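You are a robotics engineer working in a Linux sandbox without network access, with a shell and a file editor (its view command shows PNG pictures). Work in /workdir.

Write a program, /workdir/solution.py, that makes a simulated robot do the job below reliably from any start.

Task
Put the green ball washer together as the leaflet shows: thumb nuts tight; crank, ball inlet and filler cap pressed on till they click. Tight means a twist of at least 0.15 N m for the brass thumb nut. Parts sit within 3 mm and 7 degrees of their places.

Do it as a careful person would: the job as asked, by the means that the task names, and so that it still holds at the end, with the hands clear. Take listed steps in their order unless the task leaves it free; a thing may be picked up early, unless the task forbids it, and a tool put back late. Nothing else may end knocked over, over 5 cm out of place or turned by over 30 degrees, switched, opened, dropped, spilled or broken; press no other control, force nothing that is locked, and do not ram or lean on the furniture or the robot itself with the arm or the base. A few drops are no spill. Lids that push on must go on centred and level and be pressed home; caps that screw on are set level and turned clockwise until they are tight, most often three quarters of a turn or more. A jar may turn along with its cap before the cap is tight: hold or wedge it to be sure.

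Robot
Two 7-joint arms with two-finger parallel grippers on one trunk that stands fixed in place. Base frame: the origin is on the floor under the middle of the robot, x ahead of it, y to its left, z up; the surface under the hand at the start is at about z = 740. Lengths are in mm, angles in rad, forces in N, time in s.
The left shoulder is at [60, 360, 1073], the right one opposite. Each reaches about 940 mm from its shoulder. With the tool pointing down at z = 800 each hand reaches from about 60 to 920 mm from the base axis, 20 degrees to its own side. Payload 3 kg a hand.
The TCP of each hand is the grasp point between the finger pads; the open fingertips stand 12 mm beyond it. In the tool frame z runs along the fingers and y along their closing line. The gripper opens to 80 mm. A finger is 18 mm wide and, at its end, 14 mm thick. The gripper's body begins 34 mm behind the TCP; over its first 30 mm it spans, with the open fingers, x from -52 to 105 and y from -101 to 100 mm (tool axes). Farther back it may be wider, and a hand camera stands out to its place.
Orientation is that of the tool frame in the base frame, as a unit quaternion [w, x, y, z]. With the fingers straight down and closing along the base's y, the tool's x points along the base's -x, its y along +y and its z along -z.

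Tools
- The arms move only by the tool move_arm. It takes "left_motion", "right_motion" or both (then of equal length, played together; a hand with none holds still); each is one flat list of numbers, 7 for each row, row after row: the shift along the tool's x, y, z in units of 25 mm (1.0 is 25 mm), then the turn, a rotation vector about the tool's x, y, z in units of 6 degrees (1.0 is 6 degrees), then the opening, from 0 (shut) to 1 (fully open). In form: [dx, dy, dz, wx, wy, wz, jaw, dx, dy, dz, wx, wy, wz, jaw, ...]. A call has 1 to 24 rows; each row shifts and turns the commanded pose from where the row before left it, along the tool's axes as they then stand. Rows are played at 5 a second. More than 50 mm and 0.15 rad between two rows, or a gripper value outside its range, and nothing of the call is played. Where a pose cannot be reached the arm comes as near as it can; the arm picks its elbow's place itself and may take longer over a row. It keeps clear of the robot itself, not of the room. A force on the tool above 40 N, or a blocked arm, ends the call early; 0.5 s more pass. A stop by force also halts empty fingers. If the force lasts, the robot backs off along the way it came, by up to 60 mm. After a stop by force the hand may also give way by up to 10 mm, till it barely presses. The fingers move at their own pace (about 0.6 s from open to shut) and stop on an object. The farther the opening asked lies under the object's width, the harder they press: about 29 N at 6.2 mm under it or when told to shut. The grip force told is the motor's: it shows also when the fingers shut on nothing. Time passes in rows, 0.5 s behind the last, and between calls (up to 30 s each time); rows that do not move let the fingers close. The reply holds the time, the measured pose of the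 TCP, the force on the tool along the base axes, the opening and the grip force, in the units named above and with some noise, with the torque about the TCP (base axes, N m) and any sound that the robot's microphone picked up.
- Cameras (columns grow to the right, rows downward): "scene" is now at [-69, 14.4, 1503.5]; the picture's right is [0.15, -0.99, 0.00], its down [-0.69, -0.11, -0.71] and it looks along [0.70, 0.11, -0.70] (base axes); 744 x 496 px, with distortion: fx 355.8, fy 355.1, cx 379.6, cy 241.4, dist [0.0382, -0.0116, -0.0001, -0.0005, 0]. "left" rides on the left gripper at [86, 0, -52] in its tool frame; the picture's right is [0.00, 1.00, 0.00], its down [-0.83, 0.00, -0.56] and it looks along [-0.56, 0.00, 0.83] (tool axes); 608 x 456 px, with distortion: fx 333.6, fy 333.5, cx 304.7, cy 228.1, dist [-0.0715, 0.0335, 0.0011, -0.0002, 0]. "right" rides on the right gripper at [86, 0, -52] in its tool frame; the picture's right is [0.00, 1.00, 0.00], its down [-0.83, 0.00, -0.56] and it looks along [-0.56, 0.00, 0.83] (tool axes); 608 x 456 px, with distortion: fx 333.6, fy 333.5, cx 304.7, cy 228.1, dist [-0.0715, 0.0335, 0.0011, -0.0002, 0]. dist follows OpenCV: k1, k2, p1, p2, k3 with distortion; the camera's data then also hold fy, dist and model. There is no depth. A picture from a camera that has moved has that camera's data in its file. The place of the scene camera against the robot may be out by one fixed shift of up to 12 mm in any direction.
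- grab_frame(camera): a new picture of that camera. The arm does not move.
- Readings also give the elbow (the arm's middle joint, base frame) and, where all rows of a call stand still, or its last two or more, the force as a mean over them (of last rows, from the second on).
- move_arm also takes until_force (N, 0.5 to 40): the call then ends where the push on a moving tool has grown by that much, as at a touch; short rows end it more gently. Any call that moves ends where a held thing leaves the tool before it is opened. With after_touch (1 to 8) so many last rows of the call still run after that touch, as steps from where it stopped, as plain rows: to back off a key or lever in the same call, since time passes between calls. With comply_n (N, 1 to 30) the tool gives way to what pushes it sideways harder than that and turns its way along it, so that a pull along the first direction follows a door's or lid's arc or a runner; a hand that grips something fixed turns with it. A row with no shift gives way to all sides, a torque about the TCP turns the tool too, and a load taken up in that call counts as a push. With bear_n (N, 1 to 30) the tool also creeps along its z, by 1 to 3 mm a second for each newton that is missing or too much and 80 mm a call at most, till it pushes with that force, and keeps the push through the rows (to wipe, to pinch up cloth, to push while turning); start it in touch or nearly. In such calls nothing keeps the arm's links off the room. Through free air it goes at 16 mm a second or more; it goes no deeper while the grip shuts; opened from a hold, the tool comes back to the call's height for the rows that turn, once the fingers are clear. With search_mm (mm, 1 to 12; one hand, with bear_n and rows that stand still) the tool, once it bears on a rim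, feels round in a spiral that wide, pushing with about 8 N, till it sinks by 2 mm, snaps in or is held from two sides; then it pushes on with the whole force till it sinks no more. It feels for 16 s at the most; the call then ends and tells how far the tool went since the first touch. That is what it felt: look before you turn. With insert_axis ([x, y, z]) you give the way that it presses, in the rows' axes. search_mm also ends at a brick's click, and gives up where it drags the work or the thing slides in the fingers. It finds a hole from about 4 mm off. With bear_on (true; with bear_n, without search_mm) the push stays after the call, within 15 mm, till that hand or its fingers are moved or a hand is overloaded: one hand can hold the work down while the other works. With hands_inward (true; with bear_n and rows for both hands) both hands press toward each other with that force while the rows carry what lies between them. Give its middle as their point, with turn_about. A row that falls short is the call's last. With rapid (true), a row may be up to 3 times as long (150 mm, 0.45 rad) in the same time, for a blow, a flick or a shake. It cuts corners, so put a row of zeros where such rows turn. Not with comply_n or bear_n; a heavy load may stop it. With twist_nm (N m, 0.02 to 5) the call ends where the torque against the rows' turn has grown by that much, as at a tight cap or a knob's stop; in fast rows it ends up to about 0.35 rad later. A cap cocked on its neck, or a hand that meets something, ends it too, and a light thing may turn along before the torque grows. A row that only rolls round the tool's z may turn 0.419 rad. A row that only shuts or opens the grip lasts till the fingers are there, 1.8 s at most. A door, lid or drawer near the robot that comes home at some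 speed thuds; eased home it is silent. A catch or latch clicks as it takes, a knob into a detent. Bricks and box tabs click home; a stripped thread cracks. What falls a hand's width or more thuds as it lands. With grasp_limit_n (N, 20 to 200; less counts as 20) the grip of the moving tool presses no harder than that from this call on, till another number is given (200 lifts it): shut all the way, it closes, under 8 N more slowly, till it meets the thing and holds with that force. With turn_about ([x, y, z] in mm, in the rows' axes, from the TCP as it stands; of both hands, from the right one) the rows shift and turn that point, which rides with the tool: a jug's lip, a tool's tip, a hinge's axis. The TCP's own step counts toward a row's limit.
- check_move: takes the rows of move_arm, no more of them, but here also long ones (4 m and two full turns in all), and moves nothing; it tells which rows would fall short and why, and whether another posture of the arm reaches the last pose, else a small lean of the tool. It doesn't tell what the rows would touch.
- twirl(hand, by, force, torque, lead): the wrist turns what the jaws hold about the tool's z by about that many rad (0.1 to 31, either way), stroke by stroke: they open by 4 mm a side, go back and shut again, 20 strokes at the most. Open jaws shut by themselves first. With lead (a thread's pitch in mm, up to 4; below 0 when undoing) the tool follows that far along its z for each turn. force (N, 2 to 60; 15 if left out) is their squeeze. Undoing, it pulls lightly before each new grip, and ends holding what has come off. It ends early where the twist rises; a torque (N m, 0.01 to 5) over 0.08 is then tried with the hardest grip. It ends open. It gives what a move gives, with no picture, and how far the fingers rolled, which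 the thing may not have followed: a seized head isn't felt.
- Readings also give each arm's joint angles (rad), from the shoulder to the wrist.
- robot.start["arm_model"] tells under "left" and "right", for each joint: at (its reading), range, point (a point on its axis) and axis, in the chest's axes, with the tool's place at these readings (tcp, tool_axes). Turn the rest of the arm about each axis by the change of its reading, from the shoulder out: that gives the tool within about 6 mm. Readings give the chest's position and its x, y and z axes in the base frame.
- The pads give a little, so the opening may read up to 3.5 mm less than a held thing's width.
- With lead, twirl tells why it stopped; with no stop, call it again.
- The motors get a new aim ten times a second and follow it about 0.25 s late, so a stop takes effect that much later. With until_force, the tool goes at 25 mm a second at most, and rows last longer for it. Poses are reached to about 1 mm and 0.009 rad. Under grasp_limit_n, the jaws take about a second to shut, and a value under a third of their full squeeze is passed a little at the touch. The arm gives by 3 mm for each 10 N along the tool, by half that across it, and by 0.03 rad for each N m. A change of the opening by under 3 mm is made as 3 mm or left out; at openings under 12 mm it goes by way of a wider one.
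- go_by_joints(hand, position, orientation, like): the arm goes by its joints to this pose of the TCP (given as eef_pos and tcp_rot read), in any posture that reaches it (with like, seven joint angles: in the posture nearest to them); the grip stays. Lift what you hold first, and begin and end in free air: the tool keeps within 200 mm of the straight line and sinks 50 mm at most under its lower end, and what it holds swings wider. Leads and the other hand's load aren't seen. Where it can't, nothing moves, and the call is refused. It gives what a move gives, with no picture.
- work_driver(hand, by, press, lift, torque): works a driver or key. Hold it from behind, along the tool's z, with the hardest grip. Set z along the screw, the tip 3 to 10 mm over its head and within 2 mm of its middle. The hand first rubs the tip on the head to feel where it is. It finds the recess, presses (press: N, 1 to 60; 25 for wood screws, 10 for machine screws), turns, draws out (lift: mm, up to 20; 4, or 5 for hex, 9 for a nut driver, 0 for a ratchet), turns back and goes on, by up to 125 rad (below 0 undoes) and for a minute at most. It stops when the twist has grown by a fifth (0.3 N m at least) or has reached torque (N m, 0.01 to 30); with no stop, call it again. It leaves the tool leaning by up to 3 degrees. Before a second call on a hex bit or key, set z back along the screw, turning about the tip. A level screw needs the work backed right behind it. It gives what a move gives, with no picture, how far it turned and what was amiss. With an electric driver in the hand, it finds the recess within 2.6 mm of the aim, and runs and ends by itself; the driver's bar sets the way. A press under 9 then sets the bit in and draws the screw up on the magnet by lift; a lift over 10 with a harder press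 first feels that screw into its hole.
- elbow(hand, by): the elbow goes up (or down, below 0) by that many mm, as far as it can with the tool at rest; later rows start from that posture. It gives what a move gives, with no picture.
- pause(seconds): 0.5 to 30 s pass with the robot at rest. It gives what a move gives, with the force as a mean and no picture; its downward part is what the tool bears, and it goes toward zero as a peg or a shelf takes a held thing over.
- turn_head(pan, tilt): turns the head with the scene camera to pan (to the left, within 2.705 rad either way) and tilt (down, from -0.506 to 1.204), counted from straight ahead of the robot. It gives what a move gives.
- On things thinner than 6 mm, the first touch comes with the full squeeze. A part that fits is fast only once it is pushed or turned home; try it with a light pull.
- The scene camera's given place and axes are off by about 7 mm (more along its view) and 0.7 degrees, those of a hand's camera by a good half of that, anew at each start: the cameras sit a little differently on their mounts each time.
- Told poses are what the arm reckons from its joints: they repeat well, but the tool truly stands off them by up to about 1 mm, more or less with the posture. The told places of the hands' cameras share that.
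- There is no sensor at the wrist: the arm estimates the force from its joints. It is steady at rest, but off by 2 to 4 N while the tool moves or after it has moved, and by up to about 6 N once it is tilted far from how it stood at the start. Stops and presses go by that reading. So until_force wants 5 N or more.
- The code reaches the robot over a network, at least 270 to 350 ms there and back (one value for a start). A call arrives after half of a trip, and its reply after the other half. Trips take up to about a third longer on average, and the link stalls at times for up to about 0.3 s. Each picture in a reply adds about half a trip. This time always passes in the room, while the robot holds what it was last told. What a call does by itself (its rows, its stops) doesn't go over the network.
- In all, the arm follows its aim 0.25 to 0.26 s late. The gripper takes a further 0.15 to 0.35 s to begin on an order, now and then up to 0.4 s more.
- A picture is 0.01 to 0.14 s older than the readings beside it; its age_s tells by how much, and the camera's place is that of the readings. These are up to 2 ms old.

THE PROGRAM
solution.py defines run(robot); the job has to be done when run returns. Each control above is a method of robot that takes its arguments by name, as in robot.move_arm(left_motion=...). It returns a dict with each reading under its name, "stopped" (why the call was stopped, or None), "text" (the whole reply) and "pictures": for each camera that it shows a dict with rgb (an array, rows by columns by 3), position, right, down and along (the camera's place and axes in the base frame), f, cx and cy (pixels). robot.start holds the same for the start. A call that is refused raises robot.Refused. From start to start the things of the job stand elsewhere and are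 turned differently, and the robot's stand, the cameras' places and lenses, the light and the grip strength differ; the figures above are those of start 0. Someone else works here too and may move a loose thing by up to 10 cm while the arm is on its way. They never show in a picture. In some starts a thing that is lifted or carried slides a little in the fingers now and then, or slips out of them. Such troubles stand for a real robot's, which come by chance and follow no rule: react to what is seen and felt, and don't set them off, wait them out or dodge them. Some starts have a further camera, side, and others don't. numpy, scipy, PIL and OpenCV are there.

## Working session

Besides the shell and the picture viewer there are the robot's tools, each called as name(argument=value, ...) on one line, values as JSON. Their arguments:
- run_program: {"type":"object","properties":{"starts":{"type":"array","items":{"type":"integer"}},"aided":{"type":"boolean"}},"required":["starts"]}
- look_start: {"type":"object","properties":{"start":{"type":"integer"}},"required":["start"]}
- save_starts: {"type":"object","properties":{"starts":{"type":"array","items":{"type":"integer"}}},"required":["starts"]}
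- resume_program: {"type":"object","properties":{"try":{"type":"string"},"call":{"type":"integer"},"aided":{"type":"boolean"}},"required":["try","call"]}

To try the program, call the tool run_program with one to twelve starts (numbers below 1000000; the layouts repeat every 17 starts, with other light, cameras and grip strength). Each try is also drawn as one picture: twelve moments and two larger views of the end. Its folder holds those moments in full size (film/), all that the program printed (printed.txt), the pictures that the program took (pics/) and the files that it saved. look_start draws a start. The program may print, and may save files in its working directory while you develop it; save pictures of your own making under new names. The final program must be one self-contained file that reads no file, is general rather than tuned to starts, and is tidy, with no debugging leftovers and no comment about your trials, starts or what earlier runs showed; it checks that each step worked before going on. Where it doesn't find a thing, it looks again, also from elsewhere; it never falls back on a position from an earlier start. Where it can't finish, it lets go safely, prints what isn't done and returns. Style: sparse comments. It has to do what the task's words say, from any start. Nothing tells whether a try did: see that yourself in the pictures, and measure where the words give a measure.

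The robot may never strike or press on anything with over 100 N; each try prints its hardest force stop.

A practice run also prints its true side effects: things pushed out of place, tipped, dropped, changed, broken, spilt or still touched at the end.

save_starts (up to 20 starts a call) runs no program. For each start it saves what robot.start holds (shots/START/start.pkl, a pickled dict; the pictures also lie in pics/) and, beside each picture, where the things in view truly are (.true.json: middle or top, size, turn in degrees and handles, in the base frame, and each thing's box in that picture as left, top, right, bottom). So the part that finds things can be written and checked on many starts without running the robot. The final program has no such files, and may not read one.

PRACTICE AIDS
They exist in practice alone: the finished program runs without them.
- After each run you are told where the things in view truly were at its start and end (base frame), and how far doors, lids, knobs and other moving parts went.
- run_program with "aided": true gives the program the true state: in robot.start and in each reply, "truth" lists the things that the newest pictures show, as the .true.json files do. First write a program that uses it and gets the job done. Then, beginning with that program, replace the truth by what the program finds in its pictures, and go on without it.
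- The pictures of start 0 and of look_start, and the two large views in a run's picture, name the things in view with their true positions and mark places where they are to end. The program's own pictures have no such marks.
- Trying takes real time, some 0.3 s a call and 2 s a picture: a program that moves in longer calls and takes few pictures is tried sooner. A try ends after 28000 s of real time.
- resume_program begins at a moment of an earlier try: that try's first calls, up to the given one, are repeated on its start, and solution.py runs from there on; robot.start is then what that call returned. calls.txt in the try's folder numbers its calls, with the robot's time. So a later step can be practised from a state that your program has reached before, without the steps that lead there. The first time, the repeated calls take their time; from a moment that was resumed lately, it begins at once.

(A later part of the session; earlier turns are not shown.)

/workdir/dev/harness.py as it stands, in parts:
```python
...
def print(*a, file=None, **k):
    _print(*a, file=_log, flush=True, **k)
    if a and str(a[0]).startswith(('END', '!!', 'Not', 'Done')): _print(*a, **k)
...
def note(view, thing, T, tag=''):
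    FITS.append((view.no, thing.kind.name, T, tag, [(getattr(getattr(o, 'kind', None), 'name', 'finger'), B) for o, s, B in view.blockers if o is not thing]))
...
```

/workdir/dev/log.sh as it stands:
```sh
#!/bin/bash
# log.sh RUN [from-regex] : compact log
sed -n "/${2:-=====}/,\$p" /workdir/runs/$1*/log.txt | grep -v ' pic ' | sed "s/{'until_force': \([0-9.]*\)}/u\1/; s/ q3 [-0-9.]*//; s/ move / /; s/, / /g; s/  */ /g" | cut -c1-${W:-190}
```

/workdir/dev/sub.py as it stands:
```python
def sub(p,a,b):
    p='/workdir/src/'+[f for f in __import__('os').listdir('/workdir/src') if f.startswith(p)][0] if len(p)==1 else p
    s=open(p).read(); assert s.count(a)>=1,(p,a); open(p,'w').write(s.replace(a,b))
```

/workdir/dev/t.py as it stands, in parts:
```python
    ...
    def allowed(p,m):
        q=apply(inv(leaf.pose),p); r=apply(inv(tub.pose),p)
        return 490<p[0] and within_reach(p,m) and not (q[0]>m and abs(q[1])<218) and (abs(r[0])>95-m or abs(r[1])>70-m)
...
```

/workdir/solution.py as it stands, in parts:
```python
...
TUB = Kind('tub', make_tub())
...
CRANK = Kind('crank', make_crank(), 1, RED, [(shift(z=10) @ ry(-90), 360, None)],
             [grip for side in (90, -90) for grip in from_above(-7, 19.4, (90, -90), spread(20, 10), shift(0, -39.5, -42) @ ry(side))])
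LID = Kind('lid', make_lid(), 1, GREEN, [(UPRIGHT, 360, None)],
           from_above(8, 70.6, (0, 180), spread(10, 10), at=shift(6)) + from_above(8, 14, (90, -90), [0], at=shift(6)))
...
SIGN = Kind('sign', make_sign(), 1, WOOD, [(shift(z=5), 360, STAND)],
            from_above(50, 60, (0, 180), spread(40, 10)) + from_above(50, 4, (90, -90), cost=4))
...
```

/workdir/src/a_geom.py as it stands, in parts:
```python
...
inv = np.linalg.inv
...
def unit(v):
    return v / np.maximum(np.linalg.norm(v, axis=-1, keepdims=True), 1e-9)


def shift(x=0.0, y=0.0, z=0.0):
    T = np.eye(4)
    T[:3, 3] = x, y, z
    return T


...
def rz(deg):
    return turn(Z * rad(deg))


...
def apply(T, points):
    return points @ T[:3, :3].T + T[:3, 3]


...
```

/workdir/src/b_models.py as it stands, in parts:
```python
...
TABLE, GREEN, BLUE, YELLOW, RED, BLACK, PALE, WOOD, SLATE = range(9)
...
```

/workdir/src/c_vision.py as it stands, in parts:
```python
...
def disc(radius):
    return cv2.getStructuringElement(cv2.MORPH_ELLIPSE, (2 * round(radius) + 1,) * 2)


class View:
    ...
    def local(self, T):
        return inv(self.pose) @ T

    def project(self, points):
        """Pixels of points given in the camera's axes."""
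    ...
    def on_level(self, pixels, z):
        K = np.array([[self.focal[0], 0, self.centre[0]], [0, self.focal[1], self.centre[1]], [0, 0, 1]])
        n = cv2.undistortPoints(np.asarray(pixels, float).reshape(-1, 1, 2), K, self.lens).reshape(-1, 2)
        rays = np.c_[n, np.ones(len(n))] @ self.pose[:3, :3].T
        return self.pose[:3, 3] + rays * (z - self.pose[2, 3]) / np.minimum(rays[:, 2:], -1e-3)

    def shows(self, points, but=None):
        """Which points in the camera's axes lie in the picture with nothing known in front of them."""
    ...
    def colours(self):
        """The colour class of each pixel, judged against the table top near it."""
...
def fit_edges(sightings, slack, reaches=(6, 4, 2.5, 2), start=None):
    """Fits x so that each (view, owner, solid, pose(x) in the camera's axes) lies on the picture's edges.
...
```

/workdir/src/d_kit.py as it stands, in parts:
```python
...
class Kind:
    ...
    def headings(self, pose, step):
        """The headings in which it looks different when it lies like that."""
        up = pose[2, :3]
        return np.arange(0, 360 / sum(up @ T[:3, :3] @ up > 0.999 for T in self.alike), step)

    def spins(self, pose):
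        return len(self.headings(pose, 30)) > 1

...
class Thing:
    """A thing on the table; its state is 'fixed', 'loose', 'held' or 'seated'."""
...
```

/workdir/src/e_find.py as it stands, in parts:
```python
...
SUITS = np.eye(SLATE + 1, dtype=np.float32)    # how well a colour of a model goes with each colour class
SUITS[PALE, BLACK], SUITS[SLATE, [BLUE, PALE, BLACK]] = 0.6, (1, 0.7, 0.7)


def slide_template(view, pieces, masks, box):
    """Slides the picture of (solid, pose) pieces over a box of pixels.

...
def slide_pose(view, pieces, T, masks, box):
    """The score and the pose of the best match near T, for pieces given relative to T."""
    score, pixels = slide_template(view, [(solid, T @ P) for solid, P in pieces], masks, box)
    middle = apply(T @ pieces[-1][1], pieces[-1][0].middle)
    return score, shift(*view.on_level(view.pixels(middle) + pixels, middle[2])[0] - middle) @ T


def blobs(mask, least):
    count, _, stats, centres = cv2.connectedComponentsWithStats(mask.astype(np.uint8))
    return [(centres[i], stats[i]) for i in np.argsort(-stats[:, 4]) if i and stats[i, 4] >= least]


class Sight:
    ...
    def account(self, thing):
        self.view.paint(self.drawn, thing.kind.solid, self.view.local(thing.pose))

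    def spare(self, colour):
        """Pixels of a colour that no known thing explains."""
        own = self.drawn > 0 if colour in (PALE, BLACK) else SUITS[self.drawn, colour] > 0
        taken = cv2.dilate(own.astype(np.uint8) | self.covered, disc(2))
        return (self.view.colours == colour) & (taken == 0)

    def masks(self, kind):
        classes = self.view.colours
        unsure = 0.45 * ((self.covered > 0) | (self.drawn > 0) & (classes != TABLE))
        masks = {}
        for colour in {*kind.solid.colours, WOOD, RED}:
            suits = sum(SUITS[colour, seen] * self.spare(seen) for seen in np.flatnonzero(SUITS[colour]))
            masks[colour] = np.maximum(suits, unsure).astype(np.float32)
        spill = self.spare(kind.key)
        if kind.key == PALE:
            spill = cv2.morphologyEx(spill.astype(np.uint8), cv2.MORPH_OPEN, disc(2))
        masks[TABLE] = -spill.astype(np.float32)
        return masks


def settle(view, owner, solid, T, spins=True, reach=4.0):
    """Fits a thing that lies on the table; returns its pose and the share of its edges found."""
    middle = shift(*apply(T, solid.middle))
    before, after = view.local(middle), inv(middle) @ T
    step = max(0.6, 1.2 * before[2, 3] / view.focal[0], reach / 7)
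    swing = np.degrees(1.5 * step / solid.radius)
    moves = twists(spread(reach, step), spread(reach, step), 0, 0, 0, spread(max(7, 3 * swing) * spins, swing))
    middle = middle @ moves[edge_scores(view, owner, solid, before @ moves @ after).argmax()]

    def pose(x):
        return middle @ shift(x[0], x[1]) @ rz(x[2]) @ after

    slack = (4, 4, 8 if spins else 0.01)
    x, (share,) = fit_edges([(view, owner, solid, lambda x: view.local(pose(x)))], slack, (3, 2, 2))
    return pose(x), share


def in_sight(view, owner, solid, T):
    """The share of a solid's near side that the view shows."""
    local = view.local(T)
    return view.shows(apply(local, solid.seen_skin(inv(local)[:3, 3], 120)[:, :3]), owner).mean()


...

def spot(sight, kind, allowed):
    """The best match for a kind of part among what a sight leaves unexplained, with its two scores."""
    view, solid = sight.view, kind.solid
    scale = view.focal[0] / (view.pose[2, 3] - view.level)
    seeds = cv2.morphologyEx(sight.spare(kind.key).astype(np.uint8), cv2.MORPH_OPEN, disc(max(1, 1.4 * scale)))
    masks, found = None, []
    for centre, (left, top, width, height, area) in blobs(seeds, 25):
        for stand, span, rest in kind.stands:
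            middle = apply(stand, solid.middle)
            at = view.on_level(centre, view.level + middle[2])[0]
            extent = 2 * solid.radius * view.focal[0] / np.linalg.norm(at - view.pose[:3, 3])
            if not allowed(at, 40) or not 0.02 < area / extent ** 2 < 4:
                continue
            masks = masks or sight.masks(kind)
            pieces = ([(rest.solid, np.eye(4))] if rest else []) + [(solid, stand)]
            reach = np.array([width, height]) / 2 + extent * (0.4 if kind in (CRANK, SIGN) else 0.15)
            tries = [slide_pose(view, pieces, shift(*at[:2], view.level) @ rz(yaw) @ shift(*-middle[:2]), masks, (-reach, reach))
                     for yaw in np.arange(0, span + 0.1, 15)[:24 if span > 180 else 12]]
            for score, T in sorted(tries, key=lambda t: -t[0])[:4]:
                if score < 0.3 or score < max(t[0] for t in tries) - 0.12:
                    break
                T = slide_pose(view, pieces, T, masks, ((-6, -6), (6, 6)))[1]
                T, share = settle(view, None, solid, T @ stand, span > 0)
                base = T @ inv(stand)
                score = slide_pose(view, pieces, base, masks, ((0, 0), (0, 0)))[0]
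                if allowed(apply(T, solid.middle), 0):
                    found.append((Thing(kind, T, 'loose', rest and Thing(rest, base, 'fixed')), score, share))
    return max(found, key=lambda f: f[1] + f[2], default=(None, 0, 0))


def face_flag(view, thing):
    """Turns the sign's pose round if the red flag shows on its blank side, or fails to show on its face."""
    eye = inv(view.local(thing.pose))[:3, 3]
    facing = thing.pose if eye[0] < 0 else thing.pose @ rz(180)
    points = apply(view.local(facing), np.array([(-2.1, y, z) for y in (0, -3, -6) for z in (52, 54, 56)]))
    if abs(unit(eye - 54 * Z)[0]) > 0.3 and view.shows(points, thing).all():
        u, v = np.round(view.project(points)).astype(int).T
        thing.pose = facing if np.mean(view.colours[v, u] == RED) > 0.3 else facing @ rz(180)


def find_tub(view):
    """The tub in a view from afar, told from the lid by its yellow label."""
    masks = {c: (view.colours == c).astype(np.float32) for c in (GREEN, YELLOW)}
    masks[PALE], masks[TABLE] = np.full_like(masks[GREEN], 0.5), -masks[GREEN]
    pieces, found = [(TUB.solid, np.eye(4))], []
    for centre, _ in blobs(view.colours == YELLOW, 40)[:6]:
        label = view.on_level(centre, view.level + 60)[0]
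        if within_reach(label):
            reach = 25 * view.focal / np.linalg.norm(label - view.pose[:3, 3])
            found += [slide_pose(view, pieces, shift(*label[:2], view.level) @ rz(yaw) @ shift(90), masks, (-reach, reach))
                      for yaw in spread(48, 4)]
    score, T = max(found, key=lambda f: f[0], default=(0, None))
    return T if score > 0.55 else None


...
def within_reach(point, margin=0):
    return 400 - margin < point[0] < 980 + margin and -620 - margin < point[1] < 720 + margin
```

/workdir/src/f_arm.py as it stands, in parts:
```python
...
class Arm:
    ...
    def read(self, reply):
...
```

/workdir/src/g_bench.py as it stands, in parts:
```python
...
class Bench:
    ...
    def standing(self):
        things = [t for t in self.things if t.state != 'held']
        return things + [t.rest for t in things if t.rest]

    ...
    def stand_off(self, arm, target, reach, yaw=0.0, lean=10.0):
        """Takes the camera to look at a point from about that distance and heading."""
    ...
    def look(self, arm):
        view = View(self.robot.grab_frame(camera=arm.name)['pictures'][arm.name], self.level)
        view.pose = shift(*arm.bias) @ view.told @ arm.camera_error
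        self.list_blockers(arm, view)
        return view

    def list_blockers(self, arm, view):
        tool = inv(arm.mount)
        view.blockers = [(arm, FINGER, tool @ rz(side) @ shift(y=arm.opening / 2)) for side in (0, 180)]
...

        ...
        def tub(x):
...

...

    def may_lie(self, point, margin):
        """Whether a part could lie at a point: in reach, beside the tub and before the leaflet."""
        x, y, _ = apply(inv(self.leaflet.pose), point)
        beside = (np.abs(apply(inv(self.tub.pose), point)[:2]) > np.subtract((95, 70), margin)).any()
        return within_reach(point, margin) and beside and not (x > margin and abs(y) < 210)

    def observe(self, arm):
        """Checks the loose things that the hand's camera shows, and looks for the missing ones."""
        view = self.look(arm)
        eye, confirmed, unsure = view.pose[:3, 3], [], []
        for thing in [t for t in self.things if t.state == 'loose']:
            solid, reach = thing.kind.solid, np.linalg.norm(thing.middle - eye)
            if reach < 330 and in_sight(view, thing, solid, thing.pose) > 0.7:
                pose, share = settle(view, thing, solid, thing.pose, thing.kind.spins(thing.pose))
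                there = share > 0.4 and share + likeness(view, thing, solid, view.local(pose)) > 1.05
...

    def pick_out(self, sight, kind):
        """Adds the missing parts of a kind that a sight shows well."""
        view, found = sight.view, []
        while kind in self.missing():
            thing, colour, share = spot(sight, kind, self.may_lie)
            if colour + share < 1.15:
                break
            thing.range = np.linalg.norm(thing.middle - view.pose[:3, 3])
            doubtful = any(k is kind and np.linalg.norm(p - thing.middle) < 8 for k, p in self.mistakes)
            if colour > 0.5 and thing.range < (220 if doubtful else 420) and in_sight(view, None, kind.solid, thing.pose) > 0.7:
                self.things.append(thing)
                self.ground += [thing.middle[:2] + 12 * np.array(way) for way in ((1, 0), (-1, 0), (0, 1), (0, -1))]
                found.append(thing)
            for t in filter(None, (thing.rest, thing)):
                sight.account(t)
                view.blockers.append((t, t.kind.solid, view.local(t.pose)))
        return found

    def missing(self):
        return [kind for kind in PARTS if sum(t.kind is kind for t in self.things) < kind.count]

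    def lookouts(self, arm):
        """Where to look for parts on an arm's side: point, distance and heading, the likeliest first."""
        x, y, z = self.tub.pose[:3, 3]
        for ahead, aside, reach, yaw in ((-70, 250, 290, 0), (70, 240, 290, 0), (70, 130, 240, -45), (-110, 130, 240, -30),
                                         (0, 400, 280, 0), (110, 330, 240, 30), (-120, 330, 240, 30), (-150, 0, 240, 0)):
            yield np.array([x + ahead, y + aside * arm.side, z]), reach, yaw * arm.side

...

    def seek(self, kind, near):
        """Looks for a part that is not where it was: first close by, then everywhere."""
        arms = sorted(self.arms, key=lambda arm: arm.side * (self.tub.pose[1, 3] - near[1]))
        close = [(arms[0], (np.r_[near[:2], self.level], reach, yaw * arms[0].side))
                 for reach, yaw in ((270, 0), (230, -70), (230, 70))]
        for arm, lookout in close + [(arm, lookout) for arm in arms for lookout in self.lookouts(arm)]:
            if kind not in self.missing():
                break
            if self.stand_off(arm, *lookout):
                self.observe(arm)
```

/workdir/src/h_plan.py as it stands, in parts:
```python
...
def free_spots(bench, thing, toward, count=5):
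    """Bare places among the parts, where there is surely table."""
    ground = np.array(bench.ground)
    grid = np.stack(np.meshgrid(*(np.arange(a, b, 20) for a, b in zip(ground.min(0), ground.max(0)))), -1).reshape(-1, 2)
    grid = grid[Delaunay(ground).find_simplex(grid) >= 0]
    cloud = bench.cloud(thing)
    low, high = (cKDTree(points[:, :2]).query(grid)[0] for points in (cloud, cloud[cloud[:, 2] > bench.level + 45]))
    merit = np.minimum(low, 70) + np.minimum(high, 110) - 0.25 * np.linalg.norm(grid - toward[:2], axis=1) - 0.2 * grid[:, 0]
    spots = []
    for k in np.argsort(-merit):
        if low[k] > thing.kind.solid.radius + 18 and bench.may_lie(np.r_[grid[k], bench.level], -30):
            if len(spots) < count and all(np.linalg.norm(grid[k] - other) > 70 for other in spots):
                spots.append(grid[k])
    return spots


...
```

View /workdir/start0/pics/000_scene.png

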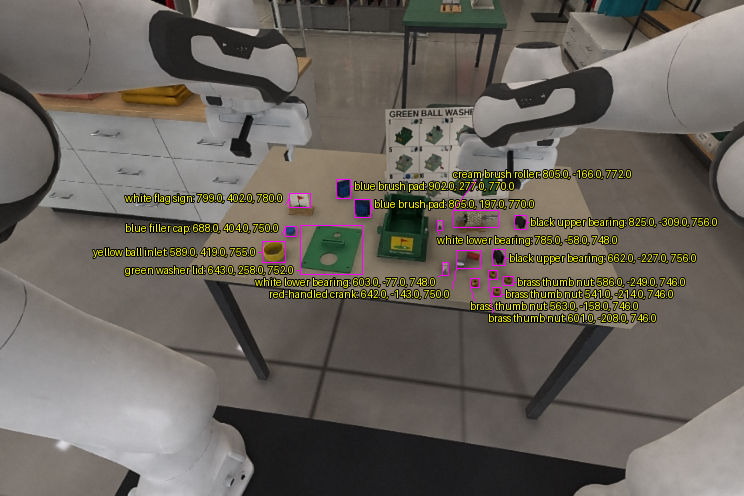

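```bash
cd /workdir; cp -r src src_bak3; python3 - <<'EOF'
exec(open('/workdir/dev/sub.py').read())
s=open('/workdir/src/e_find.py').read()
a=s.index("    def masks(self, kind):"); b=s.index("def settle(")
s=s[:a]+'''    def masks(self, solid, key):
        """How well each pixel suits each colour of a solid, and the surround of one that is sought by a key colour."""
        classes = self.view.colours
        unsure = 0.45 * ((self.covered > 0) | (self.drawn > 0) & (classes != TABLE))
        masks = {}
        for colour in {*solid.colours, WOOD, RED}:
            suits = sum(SUITS[colour, seen] * self.spare(seen) for seen in np.flatnonzero(SUITS[colour]))
            masks[colour] = np.maximum(suits, unsure).astype(np.float32)
        spill = self.spare(key)
        if key == PALE:
            spill = cv2.morphologyEx(spill.astype(np.uint8), cv2.MORPH_OPEN, disc(2))
        masks[TABLE] = -spill.astype(np.float32)
        return masks


'''+s[b:]
a=s.index("def spot("); b=s.index("def find_tub(")
s=s[:a]+'''def spot(sight, kind, stand, level, allowed):
    """Matches for a part that lies in a certain way at a certain height, among what a sight leaves unexplained."""
    view, solid, masks = sight.view, kind.solid, None
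    scale = view.focal[0] / (view.pose[2, 3] - view.level)
    seeds = cv2.morphologyEx(sight.spare(stand.colour).astype(np.uint8), cv2.MORPH_OPEN, disc(max(1, 1.4 * scale)))
    middle = apply(stand.pose, solid.middle)
    pieces = ([(stand.rest.solid, np.eye(4))] if stand.rest else []) + [(solid, stand.pose)]
    for centre, (left, top, width, height, area) in blobs(seeds, 25):
        at = view.on_level(centre, level + middle[2])[0]
        extent = 2 * solid.radius * view.focal[0] / np.linalg.norm(at - view.pose[:3, 3])
        if not allowed(at, 40) or not 0.02 < area / extent ** 2 < 4:
            continue
        masks = masks or sight.masks(solid, stand.colour)
        reach = np.array([width, height]) / 2 + extent * (0.4 if kind in (CRANK, SIGN) else 0.15)
        tries = [slide_pose(view, pieces, shift(*at[:2], level) @ rz(yaw) @ shift(*-middle[:2]), masks, (-reach, reach))
                 for yaw in kind.headings(stand.pose, 15)]
        tries.sort(key=lambda t: -t[0])
        for score, T in tries[:4]:
            if score > max(0.3, tries[0][0] - 0.12):
                T = slide_pose(view, pieces, T, masks, ((-6, -6), (6, 6)))[1]
                T, share = settle(view, None, solid, T @ stand.pose, kind.spins(stand.pose))
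                base = T @ inv(stand.pose)
                if allowed(apply(T, solid.middle), 0):
                    thing = Thing(kind, T, 'loose', stand.rest and Thing(stand.rest, base, 'fixed'))
                    yield Match(thing, slide_pose(view, pieces, base, masks, ((0, 0), (0, 0)))[0], share)


def face_flag(view, thing):
    """Turns the upright sign's pose round if the red flag shows on its blank side, or fails to show on its face."""
    eye = inv(view.local(thing.pose))[:3, 3]
    facing = thing.pose if eye[0] < 0 else thing.pose @ rz(180)
    points = apply(view.local(facing), np.array([(-2.1, y, z) for y in (0, -3, -6) for z in (52, 54, 56)]))
    if abs(unit(eye - 54 * Z)[0]) > 0.3 and view.shows(points, thing).all():
        u, v = np.round(view.project(points)).astype(int).T
        thing.pose = facing if np.mean(view.colours[v, u] == RED) > 0.3 else facing @ rz(180)


'''.replace("the upright sign's","the sign's")+s[b:]
s=s.replace("SUITS[PALE, BLACK], SUITS[SLATE, [BLUE, PALE, BLACK]] = 0.6, (1, 0.7, 0.7)\n","SUITS[PALE, BLACK], SUITS[SLATE, [BLUE, PALE, BLACK]] = 0.6, (1, 0.7, 0.7)\n\n# A thing as it may be in a picture, how well its colours suit, and the share of its edges found.\nMatch = namedtuple('Match', 'thing colour share')\n")
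open('/workdir/src/e_find.py','w').write(s)
EOF
dev/log.sh 022 '=====' | head -150
```

```text
===== near right thumb nut
PLAN near right thumb nut 1.5s cost 2.1 right w22 from [541.0 -215.0 740.1 | 0.0 0.0 15.0] to [644.0 -13.6 844.9 | 0.0 0.0 30.0] direct True tool [541.0 -215.0 755.1 | 0.0 -0.0 15.0] -> [644
 #221 486s l n23 [429.0 470.2 1019.5] F[-0.8 -1.6 1.2] o77.0 g0.0 
 #222 489s r n12 [540.2 -214.2 840.4] F[-1.0 -1.1 1.1] o33.9 g0.0 
 observe 0.1s nut0.0 nut0.9 nut0.0 nut0.9 
 #224 491s r n1 [540.2 -214.6 840.7] F[-0.2 -1.8 0.9] o33.9 g0.1 
 #225 495s r n18 [540.0 -214.7 754.2] F[-0.3 0.1 1.8] o33.9 g0.0 u10 
 #226 497s r n1 [539.9 -214.8 754.1] F[-0.1 0.3 1.7] o20.4 g29.0 
 fit thumb nut [-0.5 -0.0 0.0 | -0.0 -0.1 -0.0] share 0.82 like 0.87
 #228 500s r n12 [539.8 -214.8 835.8] F[-0.3 -1.8 -1.6] o0.0 g22.3 stopped in row 10 (right hand): the held thing left the tool; the commanded pose is now the measured one
TROUBLE the thumb nut slipped out of the fingers
 #229 502s r n5 [540.0 -215.0 865.5] F[-0.2 -1.6 -0.8] o0.0 g22.3 
 #230 504s r n5 [505.0 -212.9 917.1] F[1.3 -0.9 -0.4] o0.0 g22.8 
 spot thumb nut [ 539.2 -214.5 746.1] yaw 0 0.77+0.89 vis 1.00 range 265
 observe 0.1s nut0.0 nut0.0 nut0.0 +thumb nut 
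PLAN near right thumb nut 1.5s cost 2.1 right w22 from [539.2 -214.5 740.1 | 0.0 0.0 15.0] to [644.0 -13.6 844.9 | 0.0 0.0 30.0] direct True tool [539.2 -214.5 755.1 | 0.0 -0.0 15.0] -> [644
 #232 508s r n5 [538.7 -214.3 841.1] F[-0.3 -0.8 0.9] o33.9 g0.2 
 spot thumb nut [ 539.5 -214.8 746.1] yaw 0 0.82+0.94 vis 1.00 range 174
 observe 0.1s nut0.0 nut0.2 nut0.0 +thumb nut 
 #234 510s r n1 [539.4 -215.5 841.1] F[0.5 -0.7 1.1] o33.9 g0.2 
 #235 515s r n18 [539.4 -215.4 754.7] F[-1.1 -0.8 -0.2] o33.9 g0.0 u10 
 #236 516s r n1 [539.3 -215.4 754.8] F[-1.2 -0.7 -0.2] o19.9 g29.0 
 fit thumb nut [0.3 -0.1 0.0 | -0.0 -0.2 -0.0] share 0.81 like 0.89
 #238 520s r n12 [539.5 -215.5 865.6] F[-2.0 -1.0 -2.1] o19.9 g28.9 
 fit thumb nut [0.0 -0.0 0.0 | 0.0 -0.2 -0.0] share 0.86 like 0.86
 #240 524s r n13 [642.7 -13.6 899.4] F[0.4 -1.2 -2.2] o19.9 g29.1 
 #241 526s r n4 [643.8 -13.7 881.9] F[-1.7 -0.8 0.2] o19.9 g29.1 u12.0 
 fit thumb nut [0.0 0.1 0.0 | -0.0 -0.2 -0.0] share 0.86 like 0.93
 washer [ 0.56 -0.11 0.06] [0.78 0.6 ]
 #243 528s r n2 [644.6 -14.6 875.3] F[-1.4 0.3 0.3] o19.9 g28.7 
 #244 530s r n3 [644.3 -13.6 875.3] F[-1.8 -0.4 -0.3] o19.9 g28.7 
 #245 531s r n3 [644.2 -13.7 875.3] F[-1.4 -0.3 0.4] o19.9 g28.9 
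 #246 533s r n3 [644.2 -13.7 865.3] F[-1.0 -1.0 -0.1] o19.9 g28.5 u8 stopped in row 3 (right hand): TOUCH
 rise 0.0 left 5.7
 swing 165.0 -75.0
 #247 536s r n10 [646.0 -13.7 865.6] F[-0.3 -2.1 -0.5] o29.7 g0.0 {'rapid': True} 
 #248 540s r n13 [644.2 -12.8 864.8] F[-4.8 -2.9 2.3] M[0.17 0.09 0.1] o21.0 g29.0 {'rapid': True 'twist_nm': 0.2} 
 now -75 down 0.67 of 5.7 False
 #249 544s r n13 [645.0 -13.5 863.7] F[-0.9 0.0 1.1] o30.0 g0.0 {'rapid': True} 
 #250 550s r n13 [644.5 -13.1 863.0] F[-3.9 -2.3 -0.1] M[0.06 0.0 0.04] o19.9 g29.1 {'rapid': True 'twist_nm': 0.2} 
 now -75 down 1.33 of 5.7 False
 #251 554s r n13 [645.6 -12.9 863.0] F[-0.9 -0.6 0.4] o29.7 g0.0 {'rapid': True} 
 #252 560s r n13 [644.4 -13.0 862.2] F[-3.7 -3.7 0.0] M[0.24 -0.21 -0.06] o21.0 g28.7 {'rapid': True 'twist_nm': 0.2} 
 now -75 down 2.0 of 5.7 False
 #253 563s r n13 [645.7 -12.1 861.9] F[-1.4 -0.1 0.1] o30.0 g0.1 {'rapid': True} 
 #254 567s r n13 [644.2 -12.9 860.9] F[-4.0 -3.2 0.6] M[0.16 0.02 0.02] o21.0 g29.1 {'rapid': True 'twist_nm': 0.2} 
 now -75 down 2.67 of 5.7 False
 #255 571s r n13 [645.9 -11.8 859.8] F[-0.3 -0.5 1.3] o30.0 g0.1 {'rapid': True} 
 #256 574s r n13 [646.2 -14.0 859.8] F[0.3 -1.2 -0.9] M[0.1 -0.06 0.12] o19.9 g29.3 {'rapid': True 'twist_nm': 0.2} stopped in row 4 (right hand): the torque grew by the amount asked; the co
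 now 127 down 2.77 of 5.7 True
 #257 575s r n1 [646.2 -14.0 859.8] F[0.4 -0.6 -0.9] o19.9 g28.9 
 M 0.12
 #258 576s r n1 [646.1 -14.2 859.8] F[4.9 1.7 -6.0] o19.9 g28.9 
 M 0.01
 #259 577s r n1 [645.9 -14.4 859.8] F[5.6 -1.4 -6.3] o19.9 g29.1 
 M 0.02
 #260 578s r n1 [645.8 -14.5 859.7] F[5.2 -0.1 -5.6] o19.9 g28.6 
 M -0.01
 #261 579s r n1 [645.6 -14.8 860.0] F[2.6 0.5 -6.1] o19.9 g29.5 
 M -0.02
 #262 580s r n1 [645.5 -14.9 860.0] F[3.5 -0.3 -5.6] o19.9 g28.6 
 M 0.01
 #263 582s r n1 [645.3 -15.0 860.0] F[-0.1 -4.7 -6.0] o19.9 g29.3 
 M 0.0
 #264 583s r n1 [645.1 -15.1 860.0] F[0.3 -2.7 -8.0] o19.9 g28.8 
 M 0.02
 #265 584s r n1 [644.9 -15.1 860.0] F[0.5 -3.0 -8.0] o19.9 g29.1 
 M 0.11
 #266 585s r n1 [644.7 -15.1 859.9] F[0.1 -3.7 -8.2] o19.9 g28.7 
 M 0.06
 #267 586s r n1 [644.5 -15.0 860.0] F[-0.3 -2.8 -6.9] o19.9 g29.5 
 M 0.02
 #268 587s r n1 [644.5 -14.9 859.9] F[-3.2 -5.9 -7.5] o19.9 g29.5 
 M 0.03
 #269 588s r n1 [644.3 -14.8 859.9] F[-2.1 -5.1 -6.8] o19.9 g29.4 
 M -0.08
 now 31 down 3.04 of 5.7 False
 #270 590s r n7 [643.4 -14.1 859.7] F[-0.9 -3.5 0.3] M[0.26 0.04 0.07] o19.9 g29.4 {'rapid': True 'twist_nm': 0.2} stopped in row 4 (right hand): the torque grew by the amount asked; the com
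 now -6 down 3.14 of 5.7 True
 #271 593s r n10 [644.9 -14.0 862.0] F[-0.7 -0.6 -0.2] o29.7 g0.0 {'rapid': True} 
 #272 594s r n1 [644.7 -13.6 862.0] F[-1.1 0.3 0.2] o20.4 g28.4 
 M 0.01
 #273 596s r n1 [644.7 -13.6 862.0] F[-0.3 -0.1 -0.5] o20.2 g29.0 
 M -0.02
 #274 597s r n1 [644.8 -13.5 861.9] F[1.0 -0.8 -1.6] o20.2 g28.7 
 M 0.09
 #275 598s r n1 [644.8 -13.5 861.9] F[-1.8 -0.3 0.4] o20.2 g28.7 
 M 0.15
 #276 599s r n1 [644.8 -13.5 861.9] F[0.3 0.2 0.0] o20.2 g29.7 
 M -0.09
 #277 600s r n1 [644.8 -13.5 861.9] F[0.0 -0.8 -0.8] o20.2 g29.1 
 M 0.07
 #278 601s r n1 [644.8 -13.5 861.9] F[-1.3 -0.3 0.1] o20.2 g28.8 
 M 0.1
 #279 602s r n1 [644.9 -13.5 861.9] F[-1.2 -2.1 0.5] o20.2 g29.1 
 M 0.17
 #280 604s r n1 [645.0 -13.6 861.9] F[0.8 -0.8 0.2] o20.2 g28.6 
 M 0.11
 #281 605s r n1 [644.9 -13.6 861.9] F[-1.0 -1.3 -0.3] o19.9 g28.9 
 M 0.11
 #282 606s r n1 [644.9 -13.6 861.8] F[-2.0 -1.3 -0.3] o19.9 g29.3 
 M 0.02
 #283 607s r n1 [644.9 -13.6 861.8] F[-1.6 -1.6 -0.1] o19.9 g28.8 
 M 0.0
 #284 608s r n1 [644.9 -13.6 861.8] F[-1.9 -1.3 -0.1] o19.9 g29.0 
 M 0.15
 now 69 down 3.41 of 5.7 False
 #285 611s r n9 [644.8 -13.7 861.6] F[-0.1 -3.1 0.4] M[-0.01 0.07 -0.06] o19.9 g29.2 {'rapid': True 'twist_nm': 0.2} 
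 now -75 down 3.81 of 5.7 False
 #286 615s r n13 [645.4 -13.3 862.5] F[-0.3 0.4 0.1] o29.7 g0.0 {'rapid': True} 
 #287 617s r n13 [645.4 -13.6 862.3] F[-1.2 -1.1 0.8] M[0.2 0.17 -0.05] o21.0 g29.3 {'rapid': True 'twist_nm': 0.2} stopped in row 4 (right hand): the torque grew by the amount asked; the co
 now 131 down 3.9 of 5.7 True
 #288 618s r n1 [645.4 -13.6 862.3] F[-0.5 -0.7 0.4] o21.0 g29.2 
 M -0.06
 #289 619s r n1 [645.4 -13.7 862.2] F[1.8 0.2 2.2] o21.0 g29.2 
 M 0.08
 #290 620s r n1 [645.3 -13.8 862.2] F[3.4 1.2 1.8] o20.7 g29.2 
 M 0.21
 #291 622s r n1 [645.2 -13.8 862.2] F[2.0 -0.6 0.9] o20.7 g28.9 
 M 0.07
 #292 623s r n1 [645.2 -13.9 862.2] F[0.2 -1.4 1.9] o20.7 g29.3 
 M -0.02
 #293 624s r n1 [645.1 -13.9 862.1] F[-0.9 0.2 1.7] o20.7 g28.8 
 M 0.03
 #294 625s r n1 [645.1 -14.0 862.1] F[-0.7 -0.6 3.1] o20.7 g29.2 
 M 0.06
 #295 626s r n1 [645.0 -14.0 862.1] F[-0.3 -0.7 2.9] o20.7 g29.1 
 M 0.17
 #296 627s r n1 [644.9 -14.0 862.1] F[0.4 0.0 3.0] o20.7 g29.1 
 M 0.05
 #297 628s r n1 [644.8 -14.0 862.1] F[0.7 0.6 2.7] o20.7 g28.7 
 M 0.03
 #298 629s r n1 [644.8 -14.1 862.0] F[-0.6 -2.7 4.9] o20.7 g29.0 
 M 0.05
 #299 630s r n1 [644.7 -14.1 862.0] F[-0.9 0.2 2.8] o20.7 g29.1 
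 M -0.11
 #300 632s r n1 [644.5 -14.2 862.1] F[-0.5 -0.6 2.7] o20.7 g28.9 
 M 0.05
 now 35 down 4.17 of 5.7 False
 #301 634s r n7 [644.5 -13.2 861.9] F[-2.9 -1.5 3.9] M[0.17 0.01 0.04] o20.7 g28.8 {'rapid': True 'twist_nm': 0.2} 
 now -75 down 4.47 of 5.7 False
 #302 638s r n13 [645.4 -12.9 861.4] F[0.2 -0.7 0.3] o29.7 g0.1 {'rapid': True} 
 #303 642s r n13 [644.5 -13.2 860.3] F[-5.1 -2.4 1.1] M[0.15 -0.14 -0.15] o21.0 g28.7 {'rapid': True 'twist_nm': 0.2} 
 now -75 down 5.14 of 5.7 False
 #304 646s r n13 [645.3 -13.4 859.9] F[0.4 -0.7 1.2] o30.0 g0.0 {'rapid': True} 
 #305 652s r n13 [644.5 -13.2 859.1] F[-6.1 -4.5 3.7] M[0.17 -0.04 0.15] o19.9 g28.7 {'rapid': True 'twist_nm': 0.2} 
 now -75 down 5.81 of 5.7 False
 #306 656s r n13 [645.1 -12.7 858.7] F[-0.9 -0.2 -1.1] o29.7 g0.0 {'rapid': True} 
 #307 659s r n13 [644.9 -14.4 858.6] F[0.6 -2.5 -0.3] M[0.15 0.2 0.02] o19.9 g28.6 {'rapid': True 'twist_nm': 0.2} stopped in row 7 (right hand): the torque grew by the amount asked; the com
 now 75 down 6.06 of 5.7 True
```

```bash
cd /workdir; python3 - <<'EOF'
exec(open('/workdir/dev/sub.py').read())
s=open('/workdir/src/g_bench.py').read()
a=s.index("    def may_lie(self, point, margin):"); b=s.index("    def observe(")
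s=s[:a]+'''    def move_washer(self, motion):
        for thing in self.things:
            if thing is self.tub or thing.state == 'seated':
                thing.pose = motion @ thing.pose

    def track_washer(self, view, point):
        """Brings the washer's pose up to date from a view, truest round a point on it; tells whether it was seen."""
        about = self.tub.pose @ shift(*point)
        bodies = [t for t in self.things if t is self.tub or t.kind is LID and t.state == 'seated']

        def moved(x):
            return about @ shift(*x[:2]) @ rz(x[2]) @ inv(about)

        x, shares = fit_edges([(view, t, t.kind.solid, lambda x, t=t: view.local(moved(x) @ t.pose)) for t in bodies],
                              (2, 2, 0.5), (8, 5, 3, 2, 2))
        print('     washer', x, np.round(shares, 2))  #dbg
        if max(shares) > 0.35:
            self.move_washer(moved(x))
            [note(view, t, view.local(t.pose)) for t in bodies]  #dbg
        return max(shares) > 0.35

    def refind_washer(self, arm):
        if self.stand_off(arm, self.tub.middle, 340, lean=15):
            view = self.look(arm)
            pose = find_tub(view)
            if pose is not None:
                self.move_washer(pose @ inv(self.tub.pose))
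                self.list_blockers(arm, view)
                self.move_washer(settle(view, self.tub, TUB.solid, pose, reach=8)[0] @ inv(pose))

    def on_lid(self, point, margin):
        lids = [t for t in self.things if t.kind is LID and t.state != 'held']
        return any((np.abs(apply(inv(t.pose), point)[:2]) < np.add((88, 71), margin)).all() for t in lids)

    def on_table(self, point, margin):
        """Whether a part could lie on the table at a point: in reach, beside the tub and the lid, and before the leaflet."""
        x, y, _ = apply(inv(self.leaflet.pose), point)
        beside = (np.abs(apply(inv(self.tub.pose), point)[:2]) > np.subtract((95, 70), margin)).any()
        return within_reach(point, margin) and beside and not self.on_lid(point, -margin) and not (x > margin and abs(y) < 210)

'''+s[b:]
a=s.index("    def pick_out(self"); b=s.index("    def missing(")
s=s[:a]+'''    def pick_out(self, sight, kind):
        """Adds the missing parts of a kind that a sight shows well; one that was upset may lie anyhow."""
        view, found = sight.view, []
        stands, floors = kind.stands[:1], [(self.level, self.on_table)]
        if kind in self.upset:
            stands = kind.stands
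            floors += [(t.pose[2, 3] + 5, self.on_lid) for t in self.standing() if t.kind is LID]
        while kind in self.missing():
            matches = [match for stand in stands for floor in floors for match in spot(sight, kind, stand, *floor)]
            thing, colour, share = max(matches, key=lambda m: m.colour + m.share, default=(None, 0, 0))
            spotted(view, matches)  #dbg
            if colour + share < 1.15:
                break
            thing.range = np.linalg.norm(thing.middle - view.pose[:3, 3])
            doubtful = any(k is kind and np.linalg.norm(p - thing.middle) < 8 for k, p in self.mistakes)
            if colour > 0.5 and thing.range < (220 if doubtful else 420) and in_sight(view, None, kind.solid, thing.pose) > 0.7:
                self.things.append(thing)
                if self.on_table(thing.middle, 0) or kind is LID:
                    self.ground += [thing.middle[:2] + 12 * np.array(way) for way in ((1, 0), (-1, 0), (0, 1), (0, -1))]
                found.append(thing)
            for t in filter(None, (thing.rest, thing)):
                sight.account(t)
                view.blockers.append((t, t.kind.solid, view.local(t.pose)))
        return found

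'''+s[b:]
a=s.index("    def seek(self")
s=s[:a]+'''    def seek(self, kind):
        """Looks for a part that is not where it was: first close by, then everywhere, then also for one that lies amiss."""
        near = next((point for lost, point in self.mistakes[::-1] if lost is kind), self.tub.middle)
        arms = sorted(self.arms, key=lambda arm: arm.side * (self.tub.pose[1, 3] - near[1]))
        close = [(arms[0], (np.r_[near[:2], self.level], reach, yaw * arms[0].side))
                 for reach, yaw in ((270, 0), (230, -70), (230, 70))]
        for count, (arm, lookout) in enumerate(close + [(arm, lookout) for arm in arms for lookout in self.lookouts(arm)]):
            if kind not in self.missing():
                break
            if count:
                self.upset.add(kind)
            arm.jaw = 80
            if self.stand_off(arm, *lookout):
                self.observe(arm)
'''
s=s.replace('"""Looks for a part that is not where it was: first close by, then everywhere, then also for one that lies amiss."""','"""Looks for a part that is not where it was: first close by, then everywhere."""')
open('/workdir/src/g_bench.py','w').write(s)
sub('h',"bench.may_lie(np.r_[grid[k], bench.level], -30)","bench.on_table(np.r_[grid[k], bench.level], -30)")
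EOF
dev/log.sh 021 '=====' | grep -v '^ #' | head -150
```

```text
(no output)
```

```bash
cd /workdir; for r in 020 024_start3 024_start8; do echo RUN $r; dev/log.sh $r '=====' | grep -E 'fit|=====|rise|TROUBLE|SEARCH|washer' | cut -c1-100 | head -75; done
```

```text
RUN 020
RUN 024_start3
===== far brush pad
 fit brush pad [-0.1 -0.3 -0.0 | 0.1 -0.1 -0.0] share 0.51 like 0.98
 fit brush pad [-0.0 -0.0 -0.0 | 0.1 -0.1 0.0] share 0.49 like 0.96
 fit brush pad [-0.1 -0.0 -0.0 | 0.1 -0.1 -0.1] share 0.56 like 0.98
 washer [-0.14 0.32 0.06] [0.78]
 rise 18.0 left 61.4
 SEARCHED [-3.22 -0.71 37.04]
 fit brush pad [-0.4 -0.1 -0.0 | -0.0 0.1 -0.0] share 0.64 like 0.98
 washer [-0.11 -0.17 -0.02] [0.78]
 rise 18.0 left 35.4
 SEARCHED [-1.28 -1.49 13.63]
 washer [-0.07 -0.12 -0.01] [0.78]
 fit brush pad [0.6 -0.0 0.0 | -0.1 1.5 0.2] share 0.83 like 0.95
===== near brush pad
 fit brush pad [-0.2 -0.4 -0.0 | -0.1 -0.2 -0.2] share 0.58 like 0.99
 fit brush pad [0.0 -0.0 -0.0 | -0.0 -0.2 -0.1] share 0.59 like 0.99
 fit brush pad [0.1 0.1 -0.0 | -0.1 0.1 -0.0] share 0.67 like 0.98
 washer [0.71 0.09 0. ] [0.69]
 rise 20.0 left 33.3
 SEARCHED [ 0.76 0.22 15.24]
 washer [-0.14 0.05 0. ] [0.73]
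 fit brush pad [0.2 -0.3 0.2 | 0.1 0.6 0.1] share 0.87 like 0.96
===== right lower bearing
 fit lower bearing [0.2 -0.0 -0.0 | 0.0 -0.0 0.0] share 0.85 like 0.97
 fit lower bearing [-0.1 -0.0 -0.0 | 0.0 -0.0 -0.0] share 0.79 like 0.99
 fit lower bearing [0.1 0.0 -0.0 | -0.0 -0.1 0.0] share 0.79 like 0.96
 washer [0.17 1.13 0.22] [0.75]
 rise 0.0 left 0.3
 washer [-0.08 -0.23 -0.11] [0.77]
 fit lower bearing [-0.9 0.2 -0.2 | -0.2 -0.4 0.1] share 0.97 like 0.95
===== left lower bearing
 fit lower bearing [0.1 1.0 -0.0 | 0.0 0.0 0.0] share 0.52 like 0.97
 fit lower bearing [0.1 -0.1 -0.0 | 0.0 -0.1 0.0] share 0.52 like 0.87
 fit lower bearing [-0.0 -0.0 -0.0 | 0.2 -0.0 0.0] share 0.61 like 0.99
 fit lower bearing [-0.2 -0.1 0.0 | -0.0 0.1 0.0] share 0.72 like 0.97
 fit lower bearing [0.5 -0.1 0.0 | -0.1 -0.0 0.0] share 0.64 like 0.87
 fit lower bearing [-1.7 0.1 -0.0 | 0.0 -0.2 -0.0] share 0.74 like 0.95
 washer [ 0.04 -1.31 -0.2 ] [0.72]
 rise 0.0 left 49.1
 SEARCHED [-1.65 0.41 1.6 ]
 washer [0.05 0.14 0.04] [0.74]
 fit lower bearing [-0.7 0.6 0.7 | 0.1 0.1 -0.5] share 0.94 like 0.96
===== roller
 fit roller [0.5 0.0 -0.0 | 0.4 0.0 -0.3] share 0.31 like 0.91
 fit roller [-0.0 0.2 -0.0 | 0.4 -0.0 -0.0] share 0.39 like 0.91
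 fit roller [-0.0 -0.1 -0.0 | 0.3 -0.0 0.1] share 0.45 like 0.80
 washer [0.2 1.24 0.19] [0.8]
 rise 0.0 left 1.5
 washer [-0.03 0.03 0.04] [0.75]
 fit roller [-0.9 -0.6 -1.0 | 0.5 -0.2 0.5] share 0.74 like 0.93
===== right upper bearing
 fit upper bearing [-0.2 -0.1 -0.0 | -0.1 0.1 0.1] share 0.87 like 0.97
 fit upper bearing [-0.1 0.0 -0.0 | -0.0 0.1 0.0] share 0.84 like 0.97
TROUBLE the upper bearing slipped out of the fingers
 fit upper bearing [0.0 -0.0 -0.0 | -0.1 0.0 0.0] share 0.87 like 0.97
 fit upper bearing [-0.0 0.0 -0.0 | -0.0 0.0 0.0] share 0.87 like 0.96
 fit upper bearing [-0.2 0.0 -0.0 | -0.0 0.2 -0.0] share 0.83 like 0.98
 washer [-0.09 0.06 0.04] [0.72]
 rise 0.0 left 3.0
 SEARCHED [-1.04 -0.63 3.09]
 fit upper bearing [0.0 -0.0 -0.0 | 0.0 -0.0 -0.1] share 0.81 like 0.98
 washer [-0.47 -0.44 -0.22] [0.69]
 rise 0.0 left 3.3
 SEARCHED [-1.03 -0.4 3.09]
 fit upper bearing [0.0 -0.0 -0.0 | 0.0 0.0 -0.0] share 0.80 like 0.98
 washer [-0.04 0.17 0.02] [0.68]
 rise 0.0 left 3.3
 SEARCHED [-0.77 -0.77 3.09]
TROUBLE the right upper bearing does not go in
 print('=====' s.name); j.install(s); checkpoint(j spy f's{i}')
RUN 024_start8
===== far brush pad
TROUBLE no brush pad was found
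TROUBLE no brush pad was found
TROUBLE no brush pad was found
TROUBLE no brush pad was found
TROUBLE no brush pad was found
TROUBLE no brush pad was found
TROUBLE no brush pad was found
TROUBLE no brush pad was found
 print('=====' s.name); j.install(s); checkpoint(j spy f's{i}')
 raise Trouble(f'the {seat.name} could not be fitted')
<run_path>.Trouble: the far brush pad could not be fitted
```

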